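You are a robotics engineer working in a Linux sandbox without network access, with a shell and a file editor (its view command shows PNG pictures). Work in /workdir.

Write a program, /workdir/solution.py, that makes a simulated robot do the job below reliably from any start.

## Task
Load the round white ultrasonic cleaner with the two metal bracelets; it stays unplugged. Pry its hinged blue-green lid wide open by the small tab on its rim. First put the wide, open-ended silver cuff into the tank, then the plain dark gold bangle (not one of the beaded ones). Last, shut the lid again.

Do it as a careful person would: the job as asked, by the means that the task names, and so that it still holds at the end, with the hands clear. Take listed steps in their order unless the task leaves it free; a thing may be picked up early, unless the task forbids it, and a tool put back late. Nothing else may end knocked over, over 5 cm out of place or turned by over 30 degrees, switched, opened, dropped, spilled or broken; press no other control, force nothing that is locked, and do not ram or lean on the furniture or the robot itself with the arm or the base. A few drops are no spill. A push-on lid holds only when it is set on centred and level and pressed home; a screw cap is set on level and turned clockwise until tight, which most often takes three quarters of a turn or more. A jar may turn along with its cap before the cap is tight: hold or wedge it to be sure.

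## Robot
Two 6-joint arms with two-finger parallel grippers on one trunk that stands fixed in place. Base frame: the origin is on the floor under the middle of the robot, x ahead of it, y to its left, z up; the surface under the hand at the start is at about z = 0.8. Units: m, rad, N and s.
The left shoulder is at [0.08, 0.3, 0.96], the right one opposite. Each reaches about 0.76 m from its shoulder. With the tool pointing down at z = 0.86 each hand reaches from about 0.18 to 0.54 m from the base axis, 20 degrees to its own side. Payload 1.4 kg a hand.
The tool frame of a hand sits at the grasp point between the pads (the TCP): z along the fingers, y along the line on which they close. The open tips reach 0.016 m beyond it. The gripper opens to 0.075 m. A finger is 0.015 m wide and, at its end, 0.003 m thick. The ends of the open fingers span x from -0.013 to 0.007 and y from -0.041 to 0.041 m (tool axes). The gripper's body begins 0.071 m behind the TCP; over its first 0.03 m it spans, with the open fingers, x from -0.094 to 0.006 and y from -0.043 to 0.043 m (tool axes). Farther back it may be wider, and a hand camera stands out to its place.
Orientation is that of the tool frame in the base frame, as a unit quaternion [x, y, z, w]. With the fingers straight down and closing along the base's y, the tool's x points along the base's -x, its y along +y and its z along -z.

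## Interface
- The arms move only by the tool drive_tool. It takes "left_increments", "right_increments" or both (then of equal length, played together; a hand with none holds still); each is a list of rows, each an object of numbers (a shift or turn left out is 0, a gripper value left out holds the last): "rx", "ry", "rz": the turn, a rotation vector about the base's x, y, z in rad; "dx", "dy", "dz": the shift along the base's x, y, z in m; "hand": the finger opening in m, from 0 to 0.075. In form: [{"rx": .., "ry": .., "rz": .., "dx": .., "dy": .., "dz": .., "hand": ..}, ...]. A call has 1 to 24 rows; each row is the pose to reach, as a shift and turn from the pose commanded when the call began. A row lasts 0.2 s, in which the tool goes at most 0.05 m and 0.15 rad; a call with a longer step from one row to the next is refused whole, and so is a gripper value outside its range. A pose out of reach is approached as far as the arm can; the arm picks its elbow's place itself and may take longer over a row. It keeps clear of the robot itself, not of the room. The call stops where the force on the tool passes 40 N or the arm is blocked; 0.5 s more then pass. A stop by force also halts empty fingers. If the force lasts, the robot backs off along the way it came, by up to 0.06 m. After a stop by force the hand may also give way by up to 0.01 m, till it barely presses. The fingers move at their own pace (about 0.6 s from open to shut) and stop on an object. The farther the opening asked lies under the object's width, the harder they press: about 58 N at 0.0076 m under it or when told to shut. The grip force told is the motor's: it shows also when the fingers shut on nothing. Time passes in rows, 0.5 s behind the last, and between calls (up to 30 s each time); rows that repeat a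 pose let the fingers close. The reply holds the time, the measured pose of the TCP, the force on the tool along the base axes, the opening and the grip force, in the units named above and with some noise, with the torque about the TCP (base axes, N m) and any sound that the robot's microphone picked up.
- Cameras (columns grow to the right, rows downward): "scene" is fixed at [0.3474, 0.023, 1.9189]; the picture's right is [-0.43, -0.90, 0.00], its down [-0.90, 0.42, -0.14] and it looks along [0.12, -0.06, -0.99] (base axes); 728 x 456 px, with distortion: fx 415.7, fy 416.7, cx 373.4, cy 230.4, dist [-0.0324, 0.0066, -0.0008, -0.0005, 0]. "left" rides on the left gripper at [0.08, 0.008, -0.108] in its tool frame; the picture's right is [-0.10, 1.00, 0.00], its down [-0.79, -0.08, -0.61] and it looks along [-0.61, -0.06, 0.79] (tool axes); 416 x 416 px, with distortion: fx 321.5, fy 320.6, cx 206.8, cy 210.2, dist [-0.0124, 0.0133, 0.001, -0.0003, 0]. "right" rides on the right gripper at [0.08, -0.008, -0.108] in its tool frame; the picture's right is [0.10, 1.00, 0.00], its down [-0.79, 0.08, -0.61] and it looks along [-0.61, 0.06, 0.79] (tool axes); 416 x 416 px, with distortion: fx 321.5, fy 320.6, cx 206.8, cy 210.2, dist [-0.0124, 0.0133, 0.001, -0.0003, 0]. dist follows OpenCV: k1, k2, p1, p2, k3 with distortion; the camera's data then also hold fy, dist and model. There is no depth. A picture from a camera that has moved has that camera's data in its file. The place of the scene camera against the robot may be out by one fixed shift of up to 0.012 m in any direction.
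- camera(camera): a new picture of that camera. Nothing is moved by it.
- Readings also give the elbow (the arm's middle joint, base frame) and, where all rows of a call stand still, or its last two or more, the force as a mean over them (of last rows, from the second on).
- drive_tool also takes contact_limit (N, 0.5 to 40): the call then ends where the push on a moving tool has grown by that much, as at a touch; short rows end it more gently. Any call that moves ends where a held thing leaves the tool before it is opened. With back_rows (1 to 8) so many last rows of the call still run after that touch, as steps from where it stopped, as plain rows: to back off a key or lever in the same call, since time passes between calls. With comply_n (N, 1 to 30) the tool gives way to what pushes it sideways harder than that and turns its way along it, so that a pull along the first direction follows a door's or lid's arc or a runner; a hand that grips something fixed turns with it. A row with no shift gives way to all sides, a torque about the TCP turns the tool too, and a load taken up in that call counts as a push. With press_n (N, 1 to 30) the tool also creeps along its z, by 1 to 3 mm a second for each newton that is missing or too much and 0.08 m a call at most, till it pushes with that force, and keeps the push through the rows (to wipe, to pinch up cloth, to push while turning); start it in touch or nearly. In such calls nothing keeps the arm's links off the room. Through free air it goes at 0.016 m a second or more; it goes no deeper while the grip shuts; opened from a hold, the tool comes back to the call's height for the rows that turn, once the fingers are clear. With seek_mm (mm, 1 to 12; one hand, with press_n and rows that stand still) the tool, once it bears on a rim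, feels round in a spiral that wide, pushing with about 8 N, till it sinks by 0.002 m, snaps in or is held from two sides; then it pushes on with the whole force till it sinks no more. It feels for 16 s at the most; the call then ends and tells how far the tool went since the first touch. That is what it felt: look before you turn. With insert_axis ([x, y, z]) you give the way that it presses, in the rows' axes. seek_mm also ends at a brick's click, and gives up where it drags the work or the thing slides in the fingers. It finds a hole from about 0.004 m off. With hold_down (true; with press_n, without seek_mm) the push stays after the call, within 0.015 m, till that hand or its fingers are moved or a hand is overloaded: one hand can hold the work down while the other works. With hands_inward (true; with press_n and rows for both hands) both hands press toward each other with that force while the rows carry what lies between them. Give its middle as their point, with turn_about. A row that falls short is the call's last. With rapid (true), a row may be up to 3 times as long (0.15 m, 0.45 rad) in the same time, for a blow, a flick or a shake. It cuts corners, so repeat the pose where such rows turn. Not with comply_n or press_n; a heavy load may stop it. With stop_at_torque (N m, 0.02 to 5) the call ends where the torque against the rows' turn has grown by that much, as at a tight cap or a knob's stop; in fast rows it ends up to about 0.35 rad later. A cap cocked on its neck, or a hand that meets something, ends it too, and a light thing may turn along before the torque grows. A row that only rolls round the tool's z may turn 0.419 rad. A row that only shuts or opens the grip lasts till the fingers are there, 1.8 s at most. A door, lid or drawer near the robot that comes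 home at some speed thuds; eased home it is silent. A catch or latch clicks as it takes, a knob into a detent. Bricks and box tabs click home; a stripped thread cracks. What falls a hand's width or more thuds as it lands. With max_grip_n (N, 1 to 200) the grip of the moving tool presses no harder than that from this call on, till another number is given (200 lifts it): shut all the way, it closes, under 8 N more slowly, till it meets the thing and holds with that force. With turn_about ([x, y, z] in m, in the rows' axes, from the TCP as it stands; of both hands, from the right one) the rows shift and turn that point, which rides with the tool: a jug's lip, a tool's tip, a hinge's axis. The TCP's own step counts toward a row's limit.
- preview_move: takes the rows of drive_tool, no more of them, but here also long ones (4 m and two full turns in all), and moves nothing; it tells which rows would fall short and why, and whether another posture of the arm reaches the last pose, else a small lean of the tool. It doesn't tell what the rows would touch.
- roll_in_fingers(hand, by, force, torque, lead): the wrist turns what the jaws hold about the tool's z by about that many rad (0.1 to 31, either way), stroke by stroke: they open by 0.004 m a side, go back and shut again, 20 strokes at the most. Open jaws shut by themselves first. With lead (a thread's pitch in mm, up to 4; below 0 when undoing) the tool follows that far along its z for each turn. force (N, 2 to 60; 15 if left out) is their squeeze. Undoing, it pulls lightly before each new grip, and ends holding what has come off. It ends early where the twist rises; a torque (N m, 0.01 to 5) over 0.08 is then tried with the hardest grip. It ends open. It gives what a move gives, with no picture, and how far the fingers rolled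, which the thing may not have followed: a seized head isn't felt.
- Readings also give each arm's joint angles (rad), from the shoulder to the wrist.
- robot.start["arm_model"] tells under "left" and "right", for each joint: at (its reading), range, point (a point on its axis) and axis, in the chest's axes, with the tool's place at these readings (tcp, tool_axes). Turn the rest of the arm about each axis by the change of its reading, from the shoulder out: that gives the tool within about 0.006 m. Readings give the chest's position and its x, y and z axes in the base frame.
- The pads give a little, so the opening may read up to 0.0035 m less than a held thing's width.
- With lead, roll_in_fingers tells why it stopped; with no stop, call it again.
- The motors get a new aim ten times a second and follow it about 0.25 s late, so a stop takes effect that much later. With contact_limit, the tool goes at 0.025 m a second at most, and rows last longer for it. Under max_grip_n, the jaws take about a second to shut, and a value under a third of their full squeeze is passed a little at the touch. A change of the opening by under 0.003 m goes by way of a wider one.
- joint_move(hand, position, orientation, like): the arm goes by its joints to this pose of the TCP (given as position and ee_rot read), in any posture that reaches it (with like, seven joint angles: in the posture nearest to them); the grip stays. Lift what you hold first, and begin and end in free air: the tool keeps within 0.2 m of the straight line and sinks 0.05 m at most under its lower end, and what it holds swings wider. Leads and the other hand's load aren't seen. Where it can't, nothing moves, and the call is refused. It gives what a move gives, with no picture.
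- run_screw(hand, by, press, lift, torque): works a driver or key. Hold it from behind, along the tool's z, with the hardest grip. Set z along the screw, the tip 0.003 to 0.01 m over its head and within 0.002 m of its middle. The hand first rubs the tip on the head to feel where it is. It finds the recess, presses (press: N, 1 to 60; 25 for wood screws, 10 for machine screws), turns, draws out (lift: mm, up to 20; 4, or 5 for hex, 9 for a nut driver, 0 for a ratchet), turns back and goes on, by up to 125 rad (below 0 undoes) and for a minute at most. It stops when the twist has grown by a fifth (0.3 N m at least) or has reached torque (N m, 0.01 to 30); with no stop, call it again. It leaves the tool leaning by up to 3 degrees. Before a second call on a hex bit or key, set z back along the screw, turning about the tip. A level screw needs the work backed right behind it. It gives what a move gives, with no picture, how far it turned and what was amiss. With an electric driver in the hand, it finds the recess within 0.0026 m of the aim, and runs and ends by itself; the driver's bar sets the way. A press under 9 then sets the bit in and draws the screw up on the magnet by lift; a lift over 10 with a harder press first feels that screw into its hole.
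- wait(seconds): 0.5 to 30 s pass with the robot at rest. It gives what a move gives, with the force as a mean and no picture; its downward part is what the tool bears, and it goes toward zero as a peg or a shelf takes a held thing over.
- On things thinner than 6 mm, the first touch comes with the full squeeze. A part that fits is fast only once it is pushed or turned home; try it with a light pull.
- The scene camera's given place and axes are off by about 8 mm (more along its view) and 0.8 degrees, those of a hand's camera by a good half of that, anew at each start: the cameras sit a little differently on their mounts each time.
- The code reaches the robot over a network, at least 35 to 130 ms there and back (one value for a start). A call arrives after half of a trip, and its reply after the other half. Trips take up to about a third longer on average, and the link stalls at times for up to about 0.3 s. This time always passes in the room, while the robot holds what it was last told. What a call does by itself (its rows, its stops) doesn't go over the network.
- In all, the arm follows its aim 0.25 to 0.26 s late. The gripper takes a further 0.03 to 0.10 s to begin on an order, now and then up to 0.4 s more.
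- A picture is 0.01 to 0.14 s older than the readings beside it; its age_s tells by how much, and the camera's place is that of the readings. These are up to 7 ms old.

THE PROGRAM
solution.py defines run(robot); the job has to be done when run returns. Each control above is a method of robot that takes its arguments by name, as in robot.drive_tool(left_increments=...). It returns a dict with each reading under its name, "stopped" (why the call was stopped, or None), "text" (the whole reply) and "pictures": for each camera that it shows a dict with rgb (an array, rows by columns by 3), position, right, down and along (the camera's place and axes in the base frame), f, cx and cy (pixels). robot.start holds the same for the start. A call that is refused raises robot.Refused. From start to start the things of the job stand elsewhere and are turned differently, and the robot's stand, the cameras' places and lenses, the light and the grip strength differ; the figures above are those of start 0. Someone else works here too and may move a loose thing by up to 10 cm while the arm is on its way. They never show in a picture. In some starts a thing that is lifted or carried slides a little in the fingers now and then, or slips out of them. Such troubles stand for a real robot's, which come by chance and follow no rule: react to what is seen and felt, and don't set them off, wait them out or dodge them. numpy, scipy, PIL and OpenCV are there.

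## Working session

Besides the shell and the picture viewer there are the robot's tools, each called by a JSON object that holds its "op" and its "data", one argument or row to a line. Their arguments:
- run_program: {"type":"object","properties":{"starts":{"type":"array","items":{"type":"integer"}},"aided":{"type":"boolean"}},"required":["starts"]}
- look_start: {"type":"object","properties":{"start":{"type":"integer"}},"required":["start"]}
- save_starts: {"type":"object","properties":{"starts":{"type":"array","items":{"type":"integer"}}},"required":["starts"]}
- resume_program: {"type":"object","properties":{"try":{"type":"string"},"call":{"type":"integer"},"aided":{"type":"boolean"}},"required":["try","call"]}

Start 0 reads:
time_s: 0.0
left_position: [0.3978, 0.2971, 0.8855]
left_ee_rot: [0.005, 1.0, -0.003, 0.002]
left_force: [-0.3, 0.0, -0.5]
left_moment: [0.0, -0.01, 0.01]
left_grip_width: 0.0751
left_finger_force: 0.1
left_joint angles: [0.005, 0.466, 0.0, 1.627, 1.045, 1.564, -0.005]
left_elbow: [0.199, 0.299, 1.196]
right_position: [0.3984, -0.2969, 0.8844]
right_ee_rot: [-0.005, 1.0, 0.004, 0.003]
right_force: [0.1, 0.1, -0.2]
right_moment: [0.03, 0.01, 0.0]
right_grip_width: 0.0751
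right_finger_force: 0.0
right_joint angles: [0.005, 0.468, 0.0, 1.627, 1.042, 1.562, -0.005]
right_elbow: [0.199, -0.299, 1.196]
chest position: [0.0002, -0.0001, 0.9599]
chest axes: [[1.0, 0.0, 0.0], [0.0, 1.0, 0.0], [0.0, 0.0, 1.0]]
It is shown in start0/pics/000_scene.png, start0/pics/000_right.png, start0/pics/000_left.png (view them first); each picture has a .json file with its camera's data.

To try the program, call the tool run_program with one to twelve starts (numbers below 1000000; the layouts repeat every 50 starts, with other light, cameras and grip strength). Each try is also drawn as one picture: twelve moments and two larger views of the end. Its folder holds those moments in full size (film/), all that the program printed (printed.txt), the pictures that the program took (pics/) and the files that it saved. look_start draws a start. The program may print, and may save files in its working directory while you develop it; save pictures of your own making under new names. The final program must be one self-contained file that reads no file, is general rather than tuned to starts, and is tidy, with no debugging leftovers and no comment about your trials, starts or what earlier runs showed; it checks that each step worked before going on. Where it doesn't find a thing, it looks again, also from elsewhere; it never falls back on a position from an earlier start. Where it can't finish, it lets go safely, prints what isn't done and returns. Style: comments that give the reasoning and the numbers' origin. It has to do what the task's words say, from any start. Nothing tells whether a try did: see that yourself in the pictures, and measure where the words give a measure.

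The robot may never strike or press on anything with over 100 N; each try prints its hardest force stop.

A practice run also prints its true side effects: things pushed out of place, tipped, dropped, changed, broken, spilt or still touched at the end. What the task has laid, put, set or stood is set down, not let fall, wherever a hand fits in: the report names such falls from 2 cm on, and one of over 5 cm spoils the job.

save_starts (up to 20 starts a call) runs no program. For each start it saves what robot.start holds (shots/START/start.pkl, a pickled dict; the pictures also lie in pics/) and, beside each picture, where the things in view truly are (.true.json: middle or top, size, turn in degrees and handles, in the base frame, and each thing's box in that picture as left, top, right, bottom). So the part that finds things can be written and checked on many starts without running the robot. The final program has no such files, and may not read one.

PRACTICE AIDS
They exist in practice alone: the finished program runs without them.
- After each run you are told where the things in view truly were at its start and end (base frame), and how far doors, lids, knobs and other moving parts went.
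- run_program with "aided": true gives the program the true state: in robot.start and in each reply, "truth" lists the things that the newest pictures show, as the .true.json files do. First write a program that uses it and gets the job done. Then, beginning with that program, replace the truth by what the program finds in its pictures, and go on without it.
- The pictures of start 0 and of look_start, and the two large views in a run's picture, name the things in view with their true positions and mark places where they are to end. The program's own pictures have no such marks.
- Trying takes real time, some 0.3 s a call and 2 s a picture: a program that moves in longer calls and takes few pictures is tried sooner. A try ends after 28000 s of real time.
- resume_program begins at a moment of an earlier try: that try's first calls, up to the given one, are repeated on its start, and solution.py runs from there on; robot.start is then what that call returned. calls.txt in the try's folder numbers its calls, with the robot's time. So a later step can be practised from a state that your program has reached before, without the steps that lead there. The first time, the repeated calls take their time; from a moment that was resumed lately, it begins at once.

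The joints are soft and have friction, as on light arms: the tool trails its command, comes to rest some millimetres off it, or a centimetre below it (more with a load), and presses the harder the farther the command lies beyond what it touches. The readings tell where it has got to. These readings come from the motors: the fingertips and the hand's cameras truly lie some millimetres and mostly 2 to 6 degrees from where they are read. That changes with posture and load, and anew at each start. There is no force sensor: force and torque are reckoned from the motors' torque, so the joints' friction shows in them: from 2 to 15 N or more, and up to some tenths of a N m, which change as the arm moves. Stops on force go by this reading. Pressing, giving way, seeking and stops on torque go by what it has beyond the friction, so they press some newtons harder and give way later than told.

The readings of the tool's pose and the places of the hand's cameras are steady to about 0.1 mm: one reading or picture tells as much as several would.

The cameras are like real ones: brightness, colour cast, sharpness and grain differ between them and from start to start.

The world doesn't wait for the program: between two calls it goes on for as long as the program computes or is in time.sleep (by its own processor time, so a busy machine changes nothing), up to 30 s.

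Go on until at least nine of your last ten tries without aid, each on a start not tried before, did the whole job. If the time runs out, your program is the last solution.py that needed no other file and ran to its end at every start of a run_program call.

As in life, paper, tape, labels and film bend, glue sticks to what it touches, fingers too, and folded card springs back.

```bash
cd /workdir; ls -laR . | head -50; cat start0/pics/*.json; nproc; free -g; python3 -c "import cv2, numpy, scipy; print(cv2.__version__, numpy.__version__, scipy.__version__)"; python3 --version
```

```text
.:
total 16
drwxr-xr-x  4 agent agent 4096 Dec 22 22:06 .
drwxr-xr-x 22 root  root  4096 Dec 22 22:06 ..
drwxr-xr-x  2 agent agent 4096 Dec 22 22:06 pics
drwxr-xr-x  3 agent agent 4096 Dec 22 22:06 start0

./pics:
total 8
drwxr-xr-x 2 agent agent 4096 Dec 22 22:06 .
drwxr-xr-x 4 agent agent 4096 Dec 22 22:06 ..

./start0:
total 12
drwxr-xr-x 3 agent agent 4096 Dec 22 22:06 .
drwxr-xr-x 4 agent agent 4096 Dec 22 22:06 ..
drwxr-xr-x 2 agent agent 4096 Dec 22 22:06 pics

./start0/pics:
total 964
drwxr-xr-x 2 agent agent   4096 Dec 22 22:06 .
drwxr-xr-x 3 agent agent   4096 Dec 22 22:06 ..
-rw-r--r-- 1 agent agent    275 Jan  1  1970 000_left.json
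-rw-r--r-- 1 agent agent 217995 Jan  1  1970 000_left.png
-rw-r--r-- 1 agent agent    274 Jan  1  1970 000_right.json
-rw-r--r-- 1 agent agent 225024 Jan  1  1970 000_right.png
-rw-r--r-- 1 agent agent    277 Jan  1  1970 000_scene.json
-rw-r--r-- 1 agent agent 518129 Jan  1  1970 000_scene.png
{"position": [0.3182, 0.3063, 0.9916], "right": [0.107, 0.9942, -0.0088], "down": [0.7841, -0.079, 0.6156], "along": [0.6114, -0.0728, -0.788], "f": 321.5, "cx": 206.8, "cy": 210.2, "fy": 320.6, "dist": [-0.0124, 0.0133, 0.001, -0.0003, 0], "model": "radial", "age_s": 0.026}{"position": [0.3187, -0.3057, 0.992], "right": [-0.1081, 0.9941, 0.006], "down": [0.7834, 0.0815, 0.6161], "along": [0.612, 0.0712, -0.7876], "f": 321.5, "cx": 206.8, "cy": 210.2, "fy": 320.6, "dist": [-0.0124, 0.0133, 0.001, -0.0003, 0], "model": "radial", "age_s": 0.026}{"position": [0.3474, 0.023, 1.9189], "right": [-0.4257, -0.9049, 0.0], "down": [-0.8964, 0.4217, -0.1365], "along": [0.1236, -0.0581, -0.9906], "f": 415.7, "cx": 373.4, "cy": 230.4, "fy": 416.7, "dist": [-0.0324, 0.0066, -0.0008, -0.0005, 0], "model": "radial", "age_s": 0.12}2
               total        used        free      shared  buff/cache   available
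Mem:               3           0           3           0           0           3
Swap:              0           0           0
4.12.0 2.3.5 1.16.1
Python 3.13.15
```

View /workdir/start0/pics/000_scene.png

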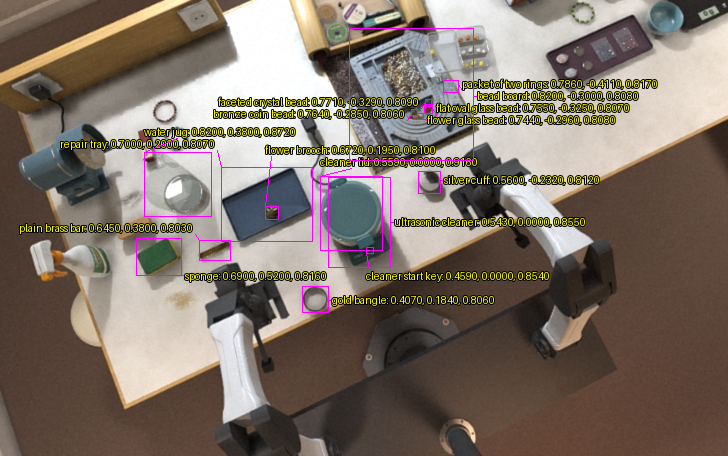

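View /workdir/start0/pics/000_right.png

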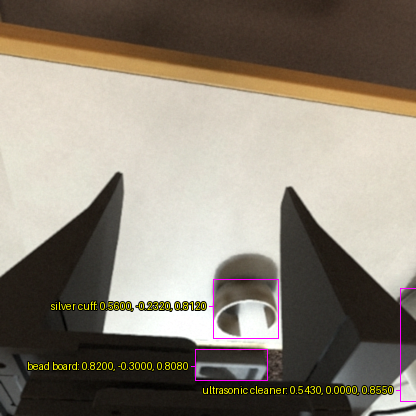

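View /workdir/start0/pics/000_left.png

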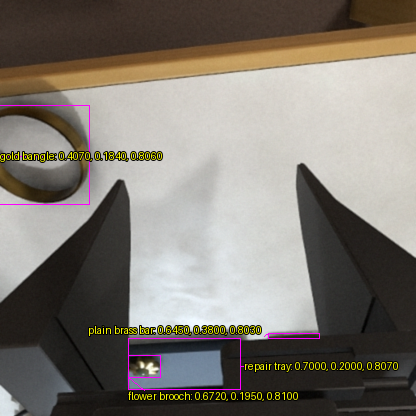

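{"op": "save_starts", "data": {
  "starts": [0,1,2,3,4,5,6,7,8,9,10,11,12,13,14,15,16,17,18,19]
}}

```text
shots/0: start.pkl, pics/000_scene.true.json, pics/000_right.true.json, pics/000_left.true.json
shots/1: start.pkl, pics/000_scene.true.json, pics/000_right.true.json, pics/000_left.true.json
shots/2: start.pkl, pics/000_scene.true.json, pics/000_right.true.json, pics/000_left.true.json
shots/3: start.pkl, pics/000_scene.true.json, pics/000_right.true.json, pics/000_left.true.json
shots/4: start.pkl, pics/000_scene.true.json, pics/000_right.true.json, pics/000_left.true.json
shots/5: start.pkl, pics/000_scene.true.json, pics/000_right.true.json, pics/000_left.true.json
shots/6: start.pkl, pics/000_scene.true.json, pics/000_right.true.json, pics/000_left.true.json
shots/7: start.pkl, pics/000_scene.true.json, pics/000_right.true.json, pics/000_left.true.json
shots/8: start.pkl, pics/000_scene.true.json, pics/000_right.true.json, pics/000_left.true.json
shots/9: start.pkl, pics/000_scene.true.json, pics/000_right.true.json, pics/000_left.true.json
shots/10: start.pkl, pics/000_scene.true.json, pics/000_right.true.json, pics/000_left.true.json
shots/11: start.pkl, pics/000_scene.true.json, pics/000_right.true.json, pics/000_left.true.json
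shots/12: start.pkl, pics/000_scene.true.json, pics/000_right.true.json, pics/000_left.true.json
shots/13: start.pkl, pics/000_scene.true.json, pics/000_right.true.json, pics/000_left.true.json
shots/14: start.pkl, pics/000_scene.true.json, pics/000_right.true.json, pics/000_left.true.json
shots/15: start.pkl, pics/000_scene.true.json, pics/000_right.true.json, pics/000_left.true.json
shots/16: start.pkl, pics/000_scene.true.json, pics/000_right.true.json, pics/000_left.true.json
shots/17: start.pkl, pics/000_scene.true.json, pics/000_right.true.json, pics/000_left.true.json
shots/18: start.pkl, pics/000_scene.true.json, pics/000_right.true.json, pics/000_left.true.json
shots/19: start.pkl, pics/000_scene.true.json, pics/000_right.true.json, pics/000_left.true.json
```

```bash
cd /workdir; ls -R shots/0; cat shots/0/pics/000_scene.true.json; echo; python3 -c "
import pickle,pprint
s=pickle.load(open('shots/0/start.pkl','rb'))
for k,v in s.items():
    if k=='pictures':
        for c,p in v.items(): print(c,{a:(b if a!='rgb' else b.shape) for a,b in p.items()})
    else: print(k,':',v)
"
```

```text
shots/0:
pics
start.pkl

shots/0/pics:
000_left.json
000_left.png
000_left.true.json
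000_right.json
000_right.png
000_right.true.json
000_scene.json
000_scene.png
000_scene.true.json
{"time_s": 0.0, "things": [{"name": "cleaner lid", "centre": [0.559, 0.0, 0.916], "handles": [[0.468, 0.0, 0.915]], "moves": "turns", "axis": [0.0, 1.0, 0.0], "pivot": [0.644, 0.0, 0.915], "now": -0.0, "shut_open": [0.0, 100.0], "box": [320, 176, 382, 250]}, {"name": "silver cuff", "centre": [0.56, -0.232, 0.812], "size": [0.055, 0.057, 0.024], "yaw": 33.0, "tilt": 0, "foot_top_z": [0.8, 0.824], "box": [418, 171, 440, 193]}, {"name": "gold bangle", "centre": [0.407, 0.184, 0.806], "size": [0.066, 0.063, 0.013], "yaw": 55.0, "tilt": 0, "foot_top_z": [0.8, 0.813], "box": [302, 286, 328, 312]}, {"name": "plain brass bar", "centre": [0.645, 0.38, 0.803], "size": [0.09, 0.018, 0.006], "yaw": -90.0, "tilt": 0, "foot_top_z": [0.8, 0.806], "box": [199, 240, 230, 260]}, {"name": "flower brooch", "centre": [0.672, 0.195, 0.81], "size": [0.038, 0.038, 0.012], "yaw": -90.0, "tilt": 0, "foot_top_z": [0.804, 0.816], "box": [265, 206, 278, 219]}, {"name": "cleaner start key", "centre": [0.459, 0.0, 0.854], "handles": [[0.459, 0.0, 0.855]], "moves": "slides", "axis": [0.0, 0.0, -1.0], "now": -0.0, "shut_open": [0.0, 0.002], "box": [366, 247, 373, 253]}, {"name": "repair tray", "centre": [0.7, 0.2, 0.807], "size": [0.22, 0.13, 0.014], "yaw": -90.0, "tilt": 0, "foot_top_z": [0.8, 0.814], "box": [221, 167, 312, 241]}, {"name": "ultrasonic cleaner", "centre": [0.543, 0.0, 0.855], "size": [0.152, 0.21, 0.11], "yaw": -90.0, "tilt": 0, "foot_top_z": [0.8, 0.91], "box": [328, 177, 390, 267]}, {"name": "flower glass bead", "centre": [0.744, -0.296, 0.808], "size": [0.019, 0.012, 0.011], "yaw": 18.0, "tilt": 0, "foot_top_z": [0.803, 0.814], "box": [417, 113, 423, 119]}, {"name": "flat oval glass bead",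 "centre": [0.755, -0.325, 0.807], "size": [0.027, 0.021, 0.009], "yaw": -38.0, "tilt": 0, "foot_top_z": [0.803, 0.812], "box": [424, 104, 432, 113]}, {"name": "bronze coin bead", "centre": [0.764, -0.285, 0.806], "size": [0.017, 0.015, 0.006], "yaw": -115.0, "tilt": 0, "foot_top_z": [0.803, 0.809], "box": [411, 109, 417, 115]}, {"name": "sponge", "centre": [0.69, 0.52, 0.816], "corners": [[0.724, 0.478, 0.803], [0.716, 0.567, 0.803], [0.656, 0.562, 0.817], [0.664, 0.473, 0.829]], "top_z": 0.832, "box": [136, 238, 181, 275]}, {"name": "faceted crystal bead", "centre": [0.771, -0.329, 0.809], "size": [0.025, 0.022, 0.012], "yaw": -100.0, "tilt": 6, "foot_top_z": [0.802, 0.817], "box": [425, 99, 431, 106]}, {"name": "packet of two rings", "centre": [0.786, -0.411, 0.817], "size": [0.032, 0.03, 0.001], "yaw": -138.0, "tilt": 0, "foot_top_z": [0.816, 0.817], "box": [443, 80, 458, 92]}, {"name": "water jug", "centre": [0.82, 0.38, 0.872], "size": [0.173, 0.12, 0.145], "yaw": 0.0, "tilt": 0, "foot_top_z": [0.8, 0.945], "handles": [[0.9, 0.38, 0.88]], "box": [144, 152, 211, 216]}, {"name": "bead board", "centre": [0.82, -0.3, 0.808], "size": [0.235, 0.329, 0.016], "yaw": -90.0, "tilt": 0, "foot_top_z": [0.8, 0.816], "box": [349, 28, 473, 160]}]}
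stopped : None
text : time_s: 0.0
left_position: [0.3978, 0.2971, 0.8855]
left_ee_rot: [0.005, 1.0, -0.003, 0.002]
left_force: [-0.3, 0.0, -0.5]
left_moment: [0.0, -0.01, 0.01]
left_grip_width: 0.0751
left_finger_force: 0.1
left_joint angles: [0.005, 0.466, 0.0, 1.627, 1.045, 1.564, -0.005]
left_elbow: [0.199, 0.299, 1.196]
right_position: [0.3984, -0.2969, 0.8844]
right_ee_rot: [-0.005, 1.0, 0.004, 0.003]
right_force: [0.1, 0.1, -0.2]
right_moment: [0.03, 0.01, 0.0]
right_grip_width: 0.0751
right_finger_force: 0.0
right_joint angles: [0.005, 0.468, 0.0, 1.627, 1.042, 1.562, -0.005]
right_elbow: [0.199, -0.299, 1.196]
chest position: [0.0002, -0.0001, 0.9599]
chest axes: [[1.0, 0.0, 0.0], [0.0, 1.0, 0.0], [0.0, 0.0, 1.0]]
time_s : 0.0
left_position : [0.3978, 0.2971, 0.8855]
left_ee_rot : [0.005, 1.0, -0.003, 0.002]
left_force : [-0.3, 0.0, -0.5]
left_moment : [0.0, -0.01, 0.01]
left_grip_width : 0.0751
left_finger_force : 0.1
left_joint angles : [0.005, 0.466, 0.0, 1.627, 1.045, 1.564, -0.005]
left_elbow : [0.199, 0.299, 1.196]
right_position : [0.3984, -0.2969, 0.8844]
right_ee_rot : [-0.005, 1.0, 0.004, 0.003]
right_force : [0.1, 0.1, -0.2]
right_moment : [0.03, 0.01, 0.0]
right_grip_width : 0.0751
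right_finger_force : 0.0
right_joint angles : [0.005, 0.468, 0.0, 1.627, 1.042, 1.562, -0.005]
right_elbow : [0.199, -0.299, 1.196]
chest position : [0.0002, -0.0001, 0.9599]
chest axes : [[1.0, 0.0, 0.0], [0.0, 1.0, 0.0], [0.0, 0.0, 1.0]]
scene {'position': array([0.3474, 0.023 , 1.9189]), 'right': array([-0.4257, -0.9049,  0.    ]), 'down': array([-0.8964,  0.4217, -0.1365]), 'along': array([ 0.1236, -0.0581, -0.9906]), 'f': 415.7, 'cx': 373.4, 'cy': 230.4, 'fy': 416.7, 'dist': array([-0.0324,  0.0066, -0.0008, -0.0005,  0.    ]), 'model': 'radial', 'age_s': 0.12, 'rgb': (456, 728, 3)}
right {'position': array([ 0.3187, -0.3057,  0.992 ]), 'right': array([-0.1081,  0.9941,  0.006 ]), 'down': array([0.7834, 0.0815, 0.6161]), 'along': array([ 0.612 ,  0.0712, -0.7876]), 'f': 321.5, 'cx': 206.8, 'cy': 210.2, 'fy': 320.6, 'dist': array([-0.0124,  0.0133,  0.001 , -0.0003,  0.    ]), 'model': 'radial', 'age_s': 0.026, 'rgb': (416, 416, 3)}
left {'position': array([0.3182, 0.3063, 0.9916]), 'right': array([ 0.107 ,  0.9942, -0.0088]), 'down': array([ 0.7841, -0.079 ,  0.6156]), 'along': array([ 0.6114, -0.0728, -0.788 ]), 'f': 321.5, 'cx': 206.8, 'cy': 210.2, 'fy': 320.6, 'dist': array([-0.0124,  0.0133,  0.001 , -0.0003,  0.    ]), 'model': 'radial', 'age_s': 0.026, 'rgb': (416, 416, 3)}
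arm_model : {'left': {'at': [0.00541, 0.46565, 0.0, 1.62647, 1.04528, 1.56294, -0.00454], 'range': [[-2.58309, 3.01942], [-1.53589, 2.05949], [0.0, 0.0], [0.03491, 3.05433], [-1.53589, 1.53589], [0.03491, 3.10669], [-2.05949, 2.05949]], 'point': [[0.06, 0.3, -0.0409], [0.08, 0.2999, 0.0], [0.08, 0.2999, 0.0], [0.1985, 0.2992, 0.2359], [0.4409, 0.2979, 0.1659], [0.4807, 0.2978, 0.0921], [0.4413, 0.2977, 0.0566]], 'axis': [[0.0, 0.0, -1.0], [0.0053, 1.0, 0.0], [0.0, 0.0, 0.0], [0.0053, 1.0, 0.0], [0.0053, 1.0, 0.0], [1.0, -0.0053, 0.0042], [-0.0041, 0.0078, 1.0]], 'slides': [False, False, False, False, False, False, False], 'tcp': [0.3979, 0.2971, -0.0746], 'tool_axes': [[-0.9999, 0.0099, -0.0042], [0.0099, 0.9999, -0.0078], [0.0041, -0.0078, -1.0]]}, 'right': {'at': [0.00559, 0.46775, 0.0, 1.627, 1.04179, 1.56294, -0.00506], 'range': [[-2.58309, 3.01942], [-1.53589, 2.05949], [0.0, 0.0], [0.03491, 3.05433], [-1.53589, 1.53589], [0.03491, 3.10669], [-2.05949, 2.05949]], 'point': [[0.06, -0.3, -0.0409], [0.08, -0.2999, 0.0], [0.08, -0.2999, 0.0], [0.199, -0.2992, 0.2356], [0.4412, -0.2978, 0.165], [0.4811, -0.2976, 0.0912], [0.4417, -0.2976, 0.0557]], 'axis': [[0.0, 0.0, 1.0], [-0.0056, 1.0, 0.0], [0.0, 0.0, 0.0], [-0.0056, 1.0, 0.0], [-0.0056, 1.0, 0.0], [-1.0, -0.0056, -0.005], [0.0049, 0.0079, -1.0]], 'slides': [False, False, False, False, False, False, False], 'tcp': [0.3984, -0.297, -0.0755], 'tool_axes': [[-0.9999, -0.0107, -0.005], [-0.0108, 0.9999, 0.0079], [0.0049, 0.0079, -1.0]]}}
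```

{"op": "save_starts", "data": {
  "starts": [20,21,22,23,24,25,26,27,28,29]
}}

```text
shots/20: start.pkl, pics/000_scene.true.json, pics/000_right.true.json, pics/000_left.true.json
shots/21: start.pkl, pics/000_scene.true.json, pics/000_right.true.json, pics/000_left.true.json
shots/22: start.pkl, pics/000_scene.true.json, pics/000_right.true.json, pics/000_left.true.json
shots/23: start.pkl, pics/000_scene.true.json, pics/000_right.true.json, pics/000_left.true.json
shots/24: start.pkl, pics/000_scene.true.json, pics/000_right.true.json, pics/000_left.true.json
shots/25: start.pkl, pics/000_scene.true.json, pics/000_right.true.json, pics/000_left.true.json
shots/26: start.pkl, pics/000_scene.true.json, pics/000_right.true.json, pics/000_left.true.json
shots/27: start.pkl, pics/000_scene.true.json, pics/000_right.true.json, pics/000_left.true.json
shots/28: start.pkl, pics/000_scene.true.json, pics/000_right.true.json, pics/000_left.true.json
shots/29: start.pkl, pics/000_scene.true.json, pics/000_right.true.json, pics/000_left.true.json
```

```bash
cd /workdir; cat > dev_list.py <<'E'
import json,sys,glob,pickle
import numpy as np
for s in sorted(int(p.split('/')[1]) for p in glob.glob('shots/*')):
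    T={}
    for c in ('left','right','scene'):
        for t in json.load(open(f'shots/{s}/pics/000_{c}.true.json'))['things']: T[t['name']]=t
    st=pickle.load(open(f'shots/{s}/start.pkl','rb'))
    l=T['cleaner lid'];c=T['ultrasonic cleaner'];u=T.get('silver cuff',{});b=T.get('gold bangle',{})
    print(s,'lid',l['centre'],'tab',l['handles'][0],'yaw',c['yaw']+90,c['size'],'| cuff',u.get('centre'),u.get('size'),u.get('yaw'),'| b',b.get('centre'),b.get('size'),'cam',st['pictures']['scene']['position'].round(2),st['pictures']['scene']['f'], st['left_position'])
E
python3 dev_list.py
python3 -c "
from PIL import Image
for k in range(2):
  W=Image.new('RGB',(728*2,456*3))
  for i in range(6):
    W.paste(Image.open(f'shots/{k*6+i}/pics/000_scene.png'),(728*(i%2),456*(i//2)))
  W.save(f'/tmp/m{k}.png')
"
```

```text
0 lid [0.559, 0.0, 0.916] tab [0.468, 0.0, 0.915] yaw 0.0 [0.152, 0.21, 0.11] | cuff [0.56, -0.232, 0.812] [0.055, 0.057, 0.024] 33.0 | b [0.407, 0.184, 0.806] [0.066, 0.063, 0.013] cam [0.35 0.02 1.92] 415.7 [0.3978, 0.2971, 0.8855]
1 lid [0.509, 0.0, 0.916] tab [0.418, 0.0, 0.915] yaw 0.0 [0.152, 0.21, 0.11] | cuff [0.473, -0.258, 0.812] [0.055, 0.057, 0.024] -49.0 | b [0.463, 0.187, 0.806] [0.066, 0.063, 0.013] cam [0.51 0.29 1.85] 595.6 [0.3981, 0.2996, 0.8854]
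2 lid [0.509, 0.05, 0.916] tab [0.418, 0.05, 0.915] yaw 0.0 [0.152, 0.21, 0.11] | cuff [0.366, -0.157, 0.812] [0.055, 0.057, 0.024] -147.0 | b [0.364, 0.19, 0.806] [0.066, 0.063, 0.013] cam [0.21 0.09 1.85] 458.5 [0.3972, 0.3032, 0.8852]
3 lid [0.609, -0.05, 0.916] tab [0.518, -0.05, 0.915] yaw 0.0 [0.152, 0.21, 0.11] | cuff [0.616, -0.274, 0.812] [0.055, 0.057, 0.024] -128.0 | b [0.52, 0.165, 0.806] [0.066, 0.063, 0.013] cam [0.17 0.01 1.88] 521.0 [0.3968, 0.2995, 0.885]
4 lid [0.559, 0.0, 0.916] tab [0.468, 0.0, 0.915] yaw 0.0 [0.152, 0.21, 0.11] | cuff [0.408, -0.134, 0.812] [0.055, 0.057, 0.024] -49.0 | b [0.554, 0.22, 0.806] [0.066, 0.063, 0.013] cam [0.24 0.08 1.87] 538.7 [0.3981, 0.303, 0.8833]
5 lid [0.559, -0.05, 0.916] tab [0.468, -0.05, 0.915] yaw 0.0 [0.152, 0.21, 0.11] | cuff [0.41, -0.309, 0.812] [0.055, 0.057, 0.024] -46.0 | b [0.572, 0.231, 0.806] [0.066, 0.063, 0.013] cam [0.54 0.22 1.87] 501.3 [0.3974, 0.2996, 0.8848]
6 lid [0.609, 0.0, 0.916] tab [0.518, 0.0, 0.915] yaw 0.0 [0.152, 0.21, 0.11] | cuff [0.495, -0.266, 0.812] [0.055, 0.057, 0.024] 14.0 | b [0.633, 0.187, 0.806] [0.066, 0.063, 0.013] cam [0.55 0.1  1.89] 556.0 [0.3971, 0.3026, 0.8847]
7 lid [0.509, 0.0, 0.916] tab [0.418, 0.0, 0.915] yaw 0.0 [0.152, 0.21, 0.11] | cuff [0.502, -0.145, 0.812] [0.055, 0.057, 0.024] 151.0 | b [0.476, 0.141, 0.806] [0.066, 0.063, 0.013] cam [ 0.22 -0.1   1.83] 538.2 [0.3998, 0.3006, 0.8846]
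8 lid [0.509, -0.05, 0.916] tab [0.418, -0.05, 0.915] yaw 0.0 [0.152, 0.21, 0.11] | cuff [0.48, -0.237, 0.812] [0.055, 0.057, 0.024] 30.0 | b [0.505, 0.211, 0.806] [0.066, 0.063, 0.013] cam [ 0.29 -0.03  1.89] 547.2 [0.3965, 0.2992, 0.8869]
9 lid [0.559, 0.0, 0.916] tab [0.468, 0.0, 0.915] yaw 0.0 [0.152, 0.21, 0.11] | cuff [0.418, -0.268, 0.812] [0.055, 0.057, 0.024] -96.0 | b [0.583, 0.199, 0.806] [0.066, 0.063, 0.013] cam [0.64 0.22 1.83] 509.0 [0.396, 0.2999, 0.8879]
10 lid [0.509, 0.05, 0.916] tab [0.418, 0.05, 0.915] yaw 0.0 [0.152, 0.21, 0.11] | cuff [0.504, -0.204, 0.812] [0.055, 0.057, 0.024] 153.0 | b [0.395, 0.319, 0.806] [0.066, 0.063, 0.013] cam [ 0.31 -0.05  1.92] 541.6 [0.3975, 0.2977, 0.8852]
11 lid [0.609, 0.0, 0.916] tab [0.518, 0.0, 0.915] yaw 0.0 [0.152, 0.21, 0.11] | cuff [0.514, -0.282, 0.812] [0.055, 0.057, 0.024] 67.0 | b [0.555, 0.216, 0.806] [0.066, 0.063, 0.013] cam [0.35 0.16 1.88] 524.4 [0.3977, 0.2999, 0.8849]
12 lid [0.609, 0.0, 0.916] tab [0.518, 0.0, 0.915] yaw 0.0 [0.152, 0.21, 0.11] | cuff [0.577, -0.295, 0.812] [0.055, 0.057, 0.024] 18.0 | b [0.529, 0.274, 0.806] [0.066, 0.063, 0.013] cam [ 0.24 -0.02  1.9 ] 537.8 [0.3933, 0.2976, 0.8906]
13 lid [0.559, 0.0, 0.916] tab [0.468, 0.0, 0.915] yaw 0.0 [0.152, 0.21, 0.11] | cuff [0.418, -0.183, 0.812] [0.055, 0.057, 0.024] -126.0 | b [0.481, 0.133, 0.806] [0.066, 0.063, 0.013] cam [ 0.29 -0.12  1.84] 451.1 [0.3966, 0.2998, 0.8849]
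14 lid [0.559, -0.05, 0.916] tab [0.468, -0.05, 0.915] yaw 0.0 [0.152, 0.21, 0.11] | cuff [0.404, -0.238, 0.812] [0.055, 0.057, 0.024] 22.0 | b [0.494, 0.211, 0.806] [0.066, 0.063, 0.013] cam [0.12 0.1  1.82] 440.5 [0.3976, 0.298, 0.8856]
15 lid [0.509, 0.0, 0.916] tab [0.418, 0.0, 0.915] yaw 0.0 [0.152, 0.21, 0.11] | cuff [0.447, -0.251, 0.812] [0.055, 0.057, 0.024] -20.0 | b [0.506, 0.168, 0.806] [0.066, 0.063, 0.013] cam [0.25 0.27 1.84] 595.6 [0.3983, 0.299, 0.8862]
16 lid [0.509, 0.0, 0.916] tab [0.418, 0.0, 0.915] yaw 0.0 [0.152, 0.21, 0.11] | cuff [0.426, -0.241, 0.812] [0.055, 0.057, 0.024] 133.0 | b [0.465, 0.283, 0.806] [0.066, 0.063, 0.013] cam [ 0.19 -0.05  1.89] 471.1 [0.394, 0.3005, 0.8893]
17 lid [0.509, 0.05, 0.916] tab [0.418, 0.05, 0.915] yaw 0.0 [0.152, 0.21, 0.11] | cuff [0.475, -0.205, 0.812] [0.055, 0.057, 0.024] -21.0 | b [0.454, 0.345, 0.806] [0.066, 0.063, 0.013] cam [0.8  0.3  2.18] 595.6 [0.3975, 0.3013, 0.8861]
18 lid [0.609, 0.05, 0.916] tab [0.518, 0.05, 0.915] yaw 0.0 [0.152, 0.21, 0.11] | cuff [0.617, -0.2, 0.812] [0.055, 0.057, 0.024] 170.0 | b [0.457, 0.285, 0.806] [0.066, 0.063, 0.013] cam [0.12 0.03 1.84] 452.2 [0.3982, 0.3013, 0.8859]
19 lid [0.609, -0.05, 0.916] tab [0.518, -0.05, 0.915] yaw 0.0 [0.152, 0.21, 0.11] | cuff [0.589, -0.196, 0.812] [0.055, 0.057, 0.024] 4.0 | b [0.622, 0.141, 0.806] [0.066, 0.063, 0.013] cam [0.56 0.04 1.86] 595.6 [0.3971, 0.2976, 0.8852]
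20 lid [0.509, -0.05, 0.916] tab [0.418, -0.05, 0.915] yaw 0.0 [0.152, 0.21, 0.11] | cuff [0.378, -0.212, 0.812] [0.055, 0.057, 0.024] -64.0 | b [0.497, 0.218, 0.806] [0.066, 0.063, 0.013] cam [0.09 0.12 1.83] 486.4 [0.3971, 0.3033, 0.8855]
21 lid [0.509, 0.0, 0.916] tab [0.418, 0.0, 0.915] yaw 0.0 [0.152, 0.21, 0.11] | cuff [0.435, -0.249, 0.812] [0.055, 0.057, 0.024] -74.0 | b [0.441, 0.185, 0.806] [0.066, 0.063, 0.013] cam [0.37 0.11 1.88] 484.9 [0.3978, 0.2993, 0.8882]
22 lid [0.559, 0.0, 0.916] tab [0.468, 0.0, 0.915] yaw 0.0 [0.152, 0.21, 0.11] | cuff [0.584, -0.239, 0.812] [0.055, 0.057, 0.024] 106.0 | b [0.557, 0.279, 0.806] [0.066, 0.063, 0.013] cam [ 0.33 -0.2   1.89] 544.8 [0.3978, 0.3013, 0.8843]
23 lid [0.609, 0.05, 0.916] tab [0.518, 0.05, 0.915] yaw 0.0 [0.152, 0.21, 0.11] | cuff [0.504, -0.206, 0.812] [0.055, 0.057, 0.024] -23.0 | b [0.442, 0.202, 0.806] [0.066, 0.063, 0.013] cam [0.23 0.11 1.83] 420.9 [0.3976, 0.3021, 0.8846]
24 lid [0.609, -0.05, 0.916] tab [0.518, -0.05, 0.915] yaw 0.0 [0.152, 0.21, 0.11] | cuff [0.528, -0.259, 0.812] [0.055, 0.057, 0.024] -42.0 | b [0.506, 0.091, 0.806] [0.066, 0.063, 0.013] cam [ 0.64 -0.21  1.86] 595.6 [0.3963, 0.3, 0.886]
25 lid [0.609, -0.05, 0.916] tab [0.518, -0.05, 0.915] yaw 0.0 [0.152, 0.21, 0.11] | cuff [0.581, -0.331, 0.812] [0.055, 0.057, 0.024] -60.0 | b [0.603, 0.146, 0.806] [0.066, 0.063, 0.013] cam [0.3  0.14 1.91] 506.6 [0.3968, 0.3033, 0.8863]
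26 lid [0.559, -0.05, 0.916] tab [0.468, -0.05, 0.915] yaw 0.0 [0.152, 0.21, 0.11] | cuff [0.416, -0.256, 0.812] [0.055, 0.057, 0.024] 28.0 | b [0.456, 0.179, 0.806] [0.066, 0.063, 0.013] cam [0.44 0.3  1.84] 584.9 [0.3965, 0.2996, 0.8856]
27 lid [0.559, -0.05, 0.916] tab [0.468, -0.05, 0.915] yaw 0.0 [0.152, 0.21, 0.11] | cuff [0.422, -0.247, 0.812] [0.055, 0.057, 0.024] 127.0 | b [0.495, 0.125, 0.806] [0.066, 0.063, 0.013] cam [0.3  0.19 1.86] 575.9 [0.3977, 0.3, 0.8846]
28 lid [0.559, 0.0, 0.916] tab [0.468, 0.0, 0.915] yaw 0.0 [0.152, 0.21, 0.11] | cuff [0.545, -0.19, 0.812] [0.055, 0.057, 0.024] 7.0 | b [0.385, 0.068, 0.806] [0.066, 0.063, 0.013] cam [0.24 0.03 1.87] 434.6 [0.3992, 0.301, 0.885]
29 lid [0.609, -0.05, 0.916] tab [0.518, -0.05, 0.915] yaw 0.0 [0.152, 0.21, 0.11] | cuff [0.452, -0.223, 0.812] [0.055, 0.057, 0.024] -82.0 | b [0.575, 0.087, 0.806] [0.066, 0.063, 0.013] cam [0.64 0.15 1.83] 595.6 [0.3973, 0.3011, 0.8851]
```

View /tmp/m0.png

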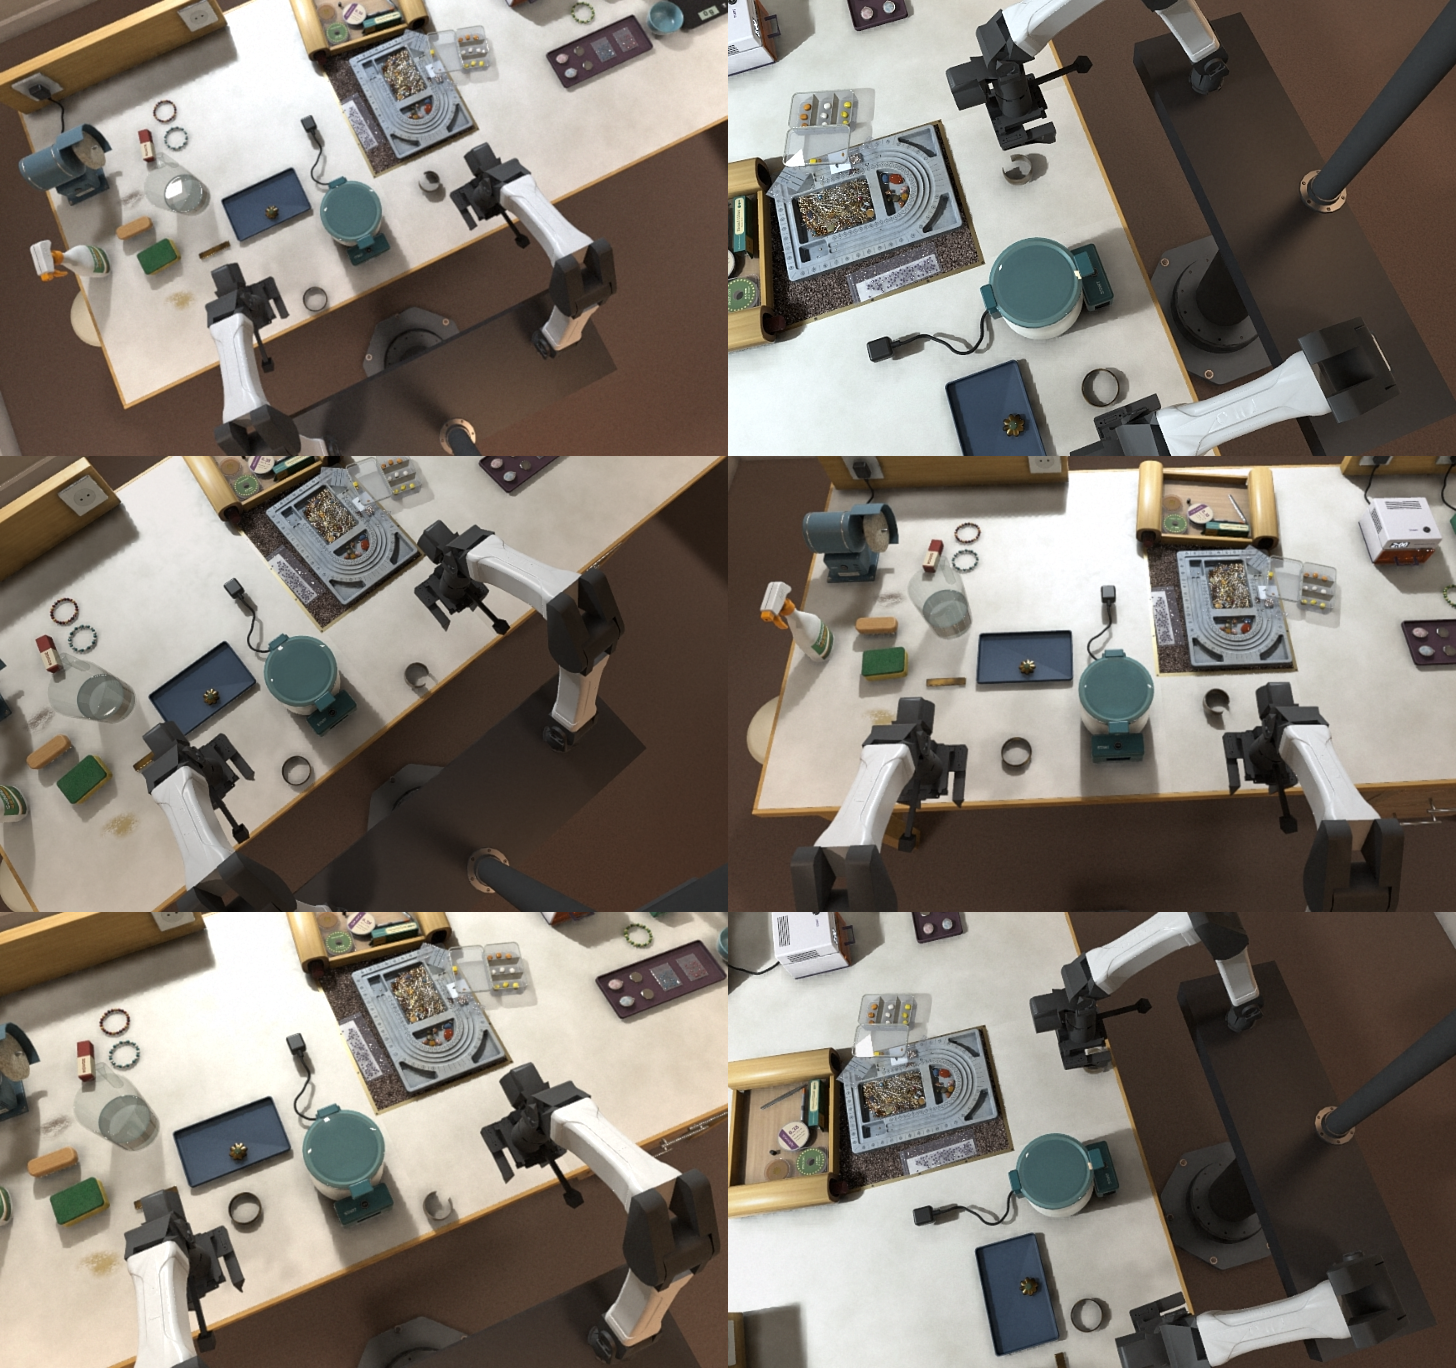

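```bash
cd /workdir; python3 -c "
from PIL import Image
import json
W=Image.new('RGB',(1500,1000))
for i,s in enumerate([1,3,15,24,26,20]):
    T={t['name']:t for t in json.load(open(f'shots/{s}/pics/000_scene.true.json'))['things']}
    b=T['ultrasonic cleaner']['box'];cx=(b[0]+b[2])//2;cy=(b[1]+b[3])//2
    W.paste(Image.open(f'shots/{s}/pics/000_scene.png').crop((cx-85,cy-85,cx+85,cy+85)).resize((500,500),Image.LANCZOS),(500*(i%3),500*(i//3)))
W.save('/tmp/m0.png')
W=Image.new('RGB',(416*4,416*3))
for i,s in enumerate([1,5,9,14,21,26]):
    W.paste(Image.open(f'shots/{s}/pics/000_right.png'),(832*(i%2),416*(i//2)))
    W.paste(Image.open(f'shots/{s}/pics/000_left.png'),(832*(i%2)+416,416*(i//2)))
W.save('/tmp/m1.png')
"
```

```text
(no output)
```

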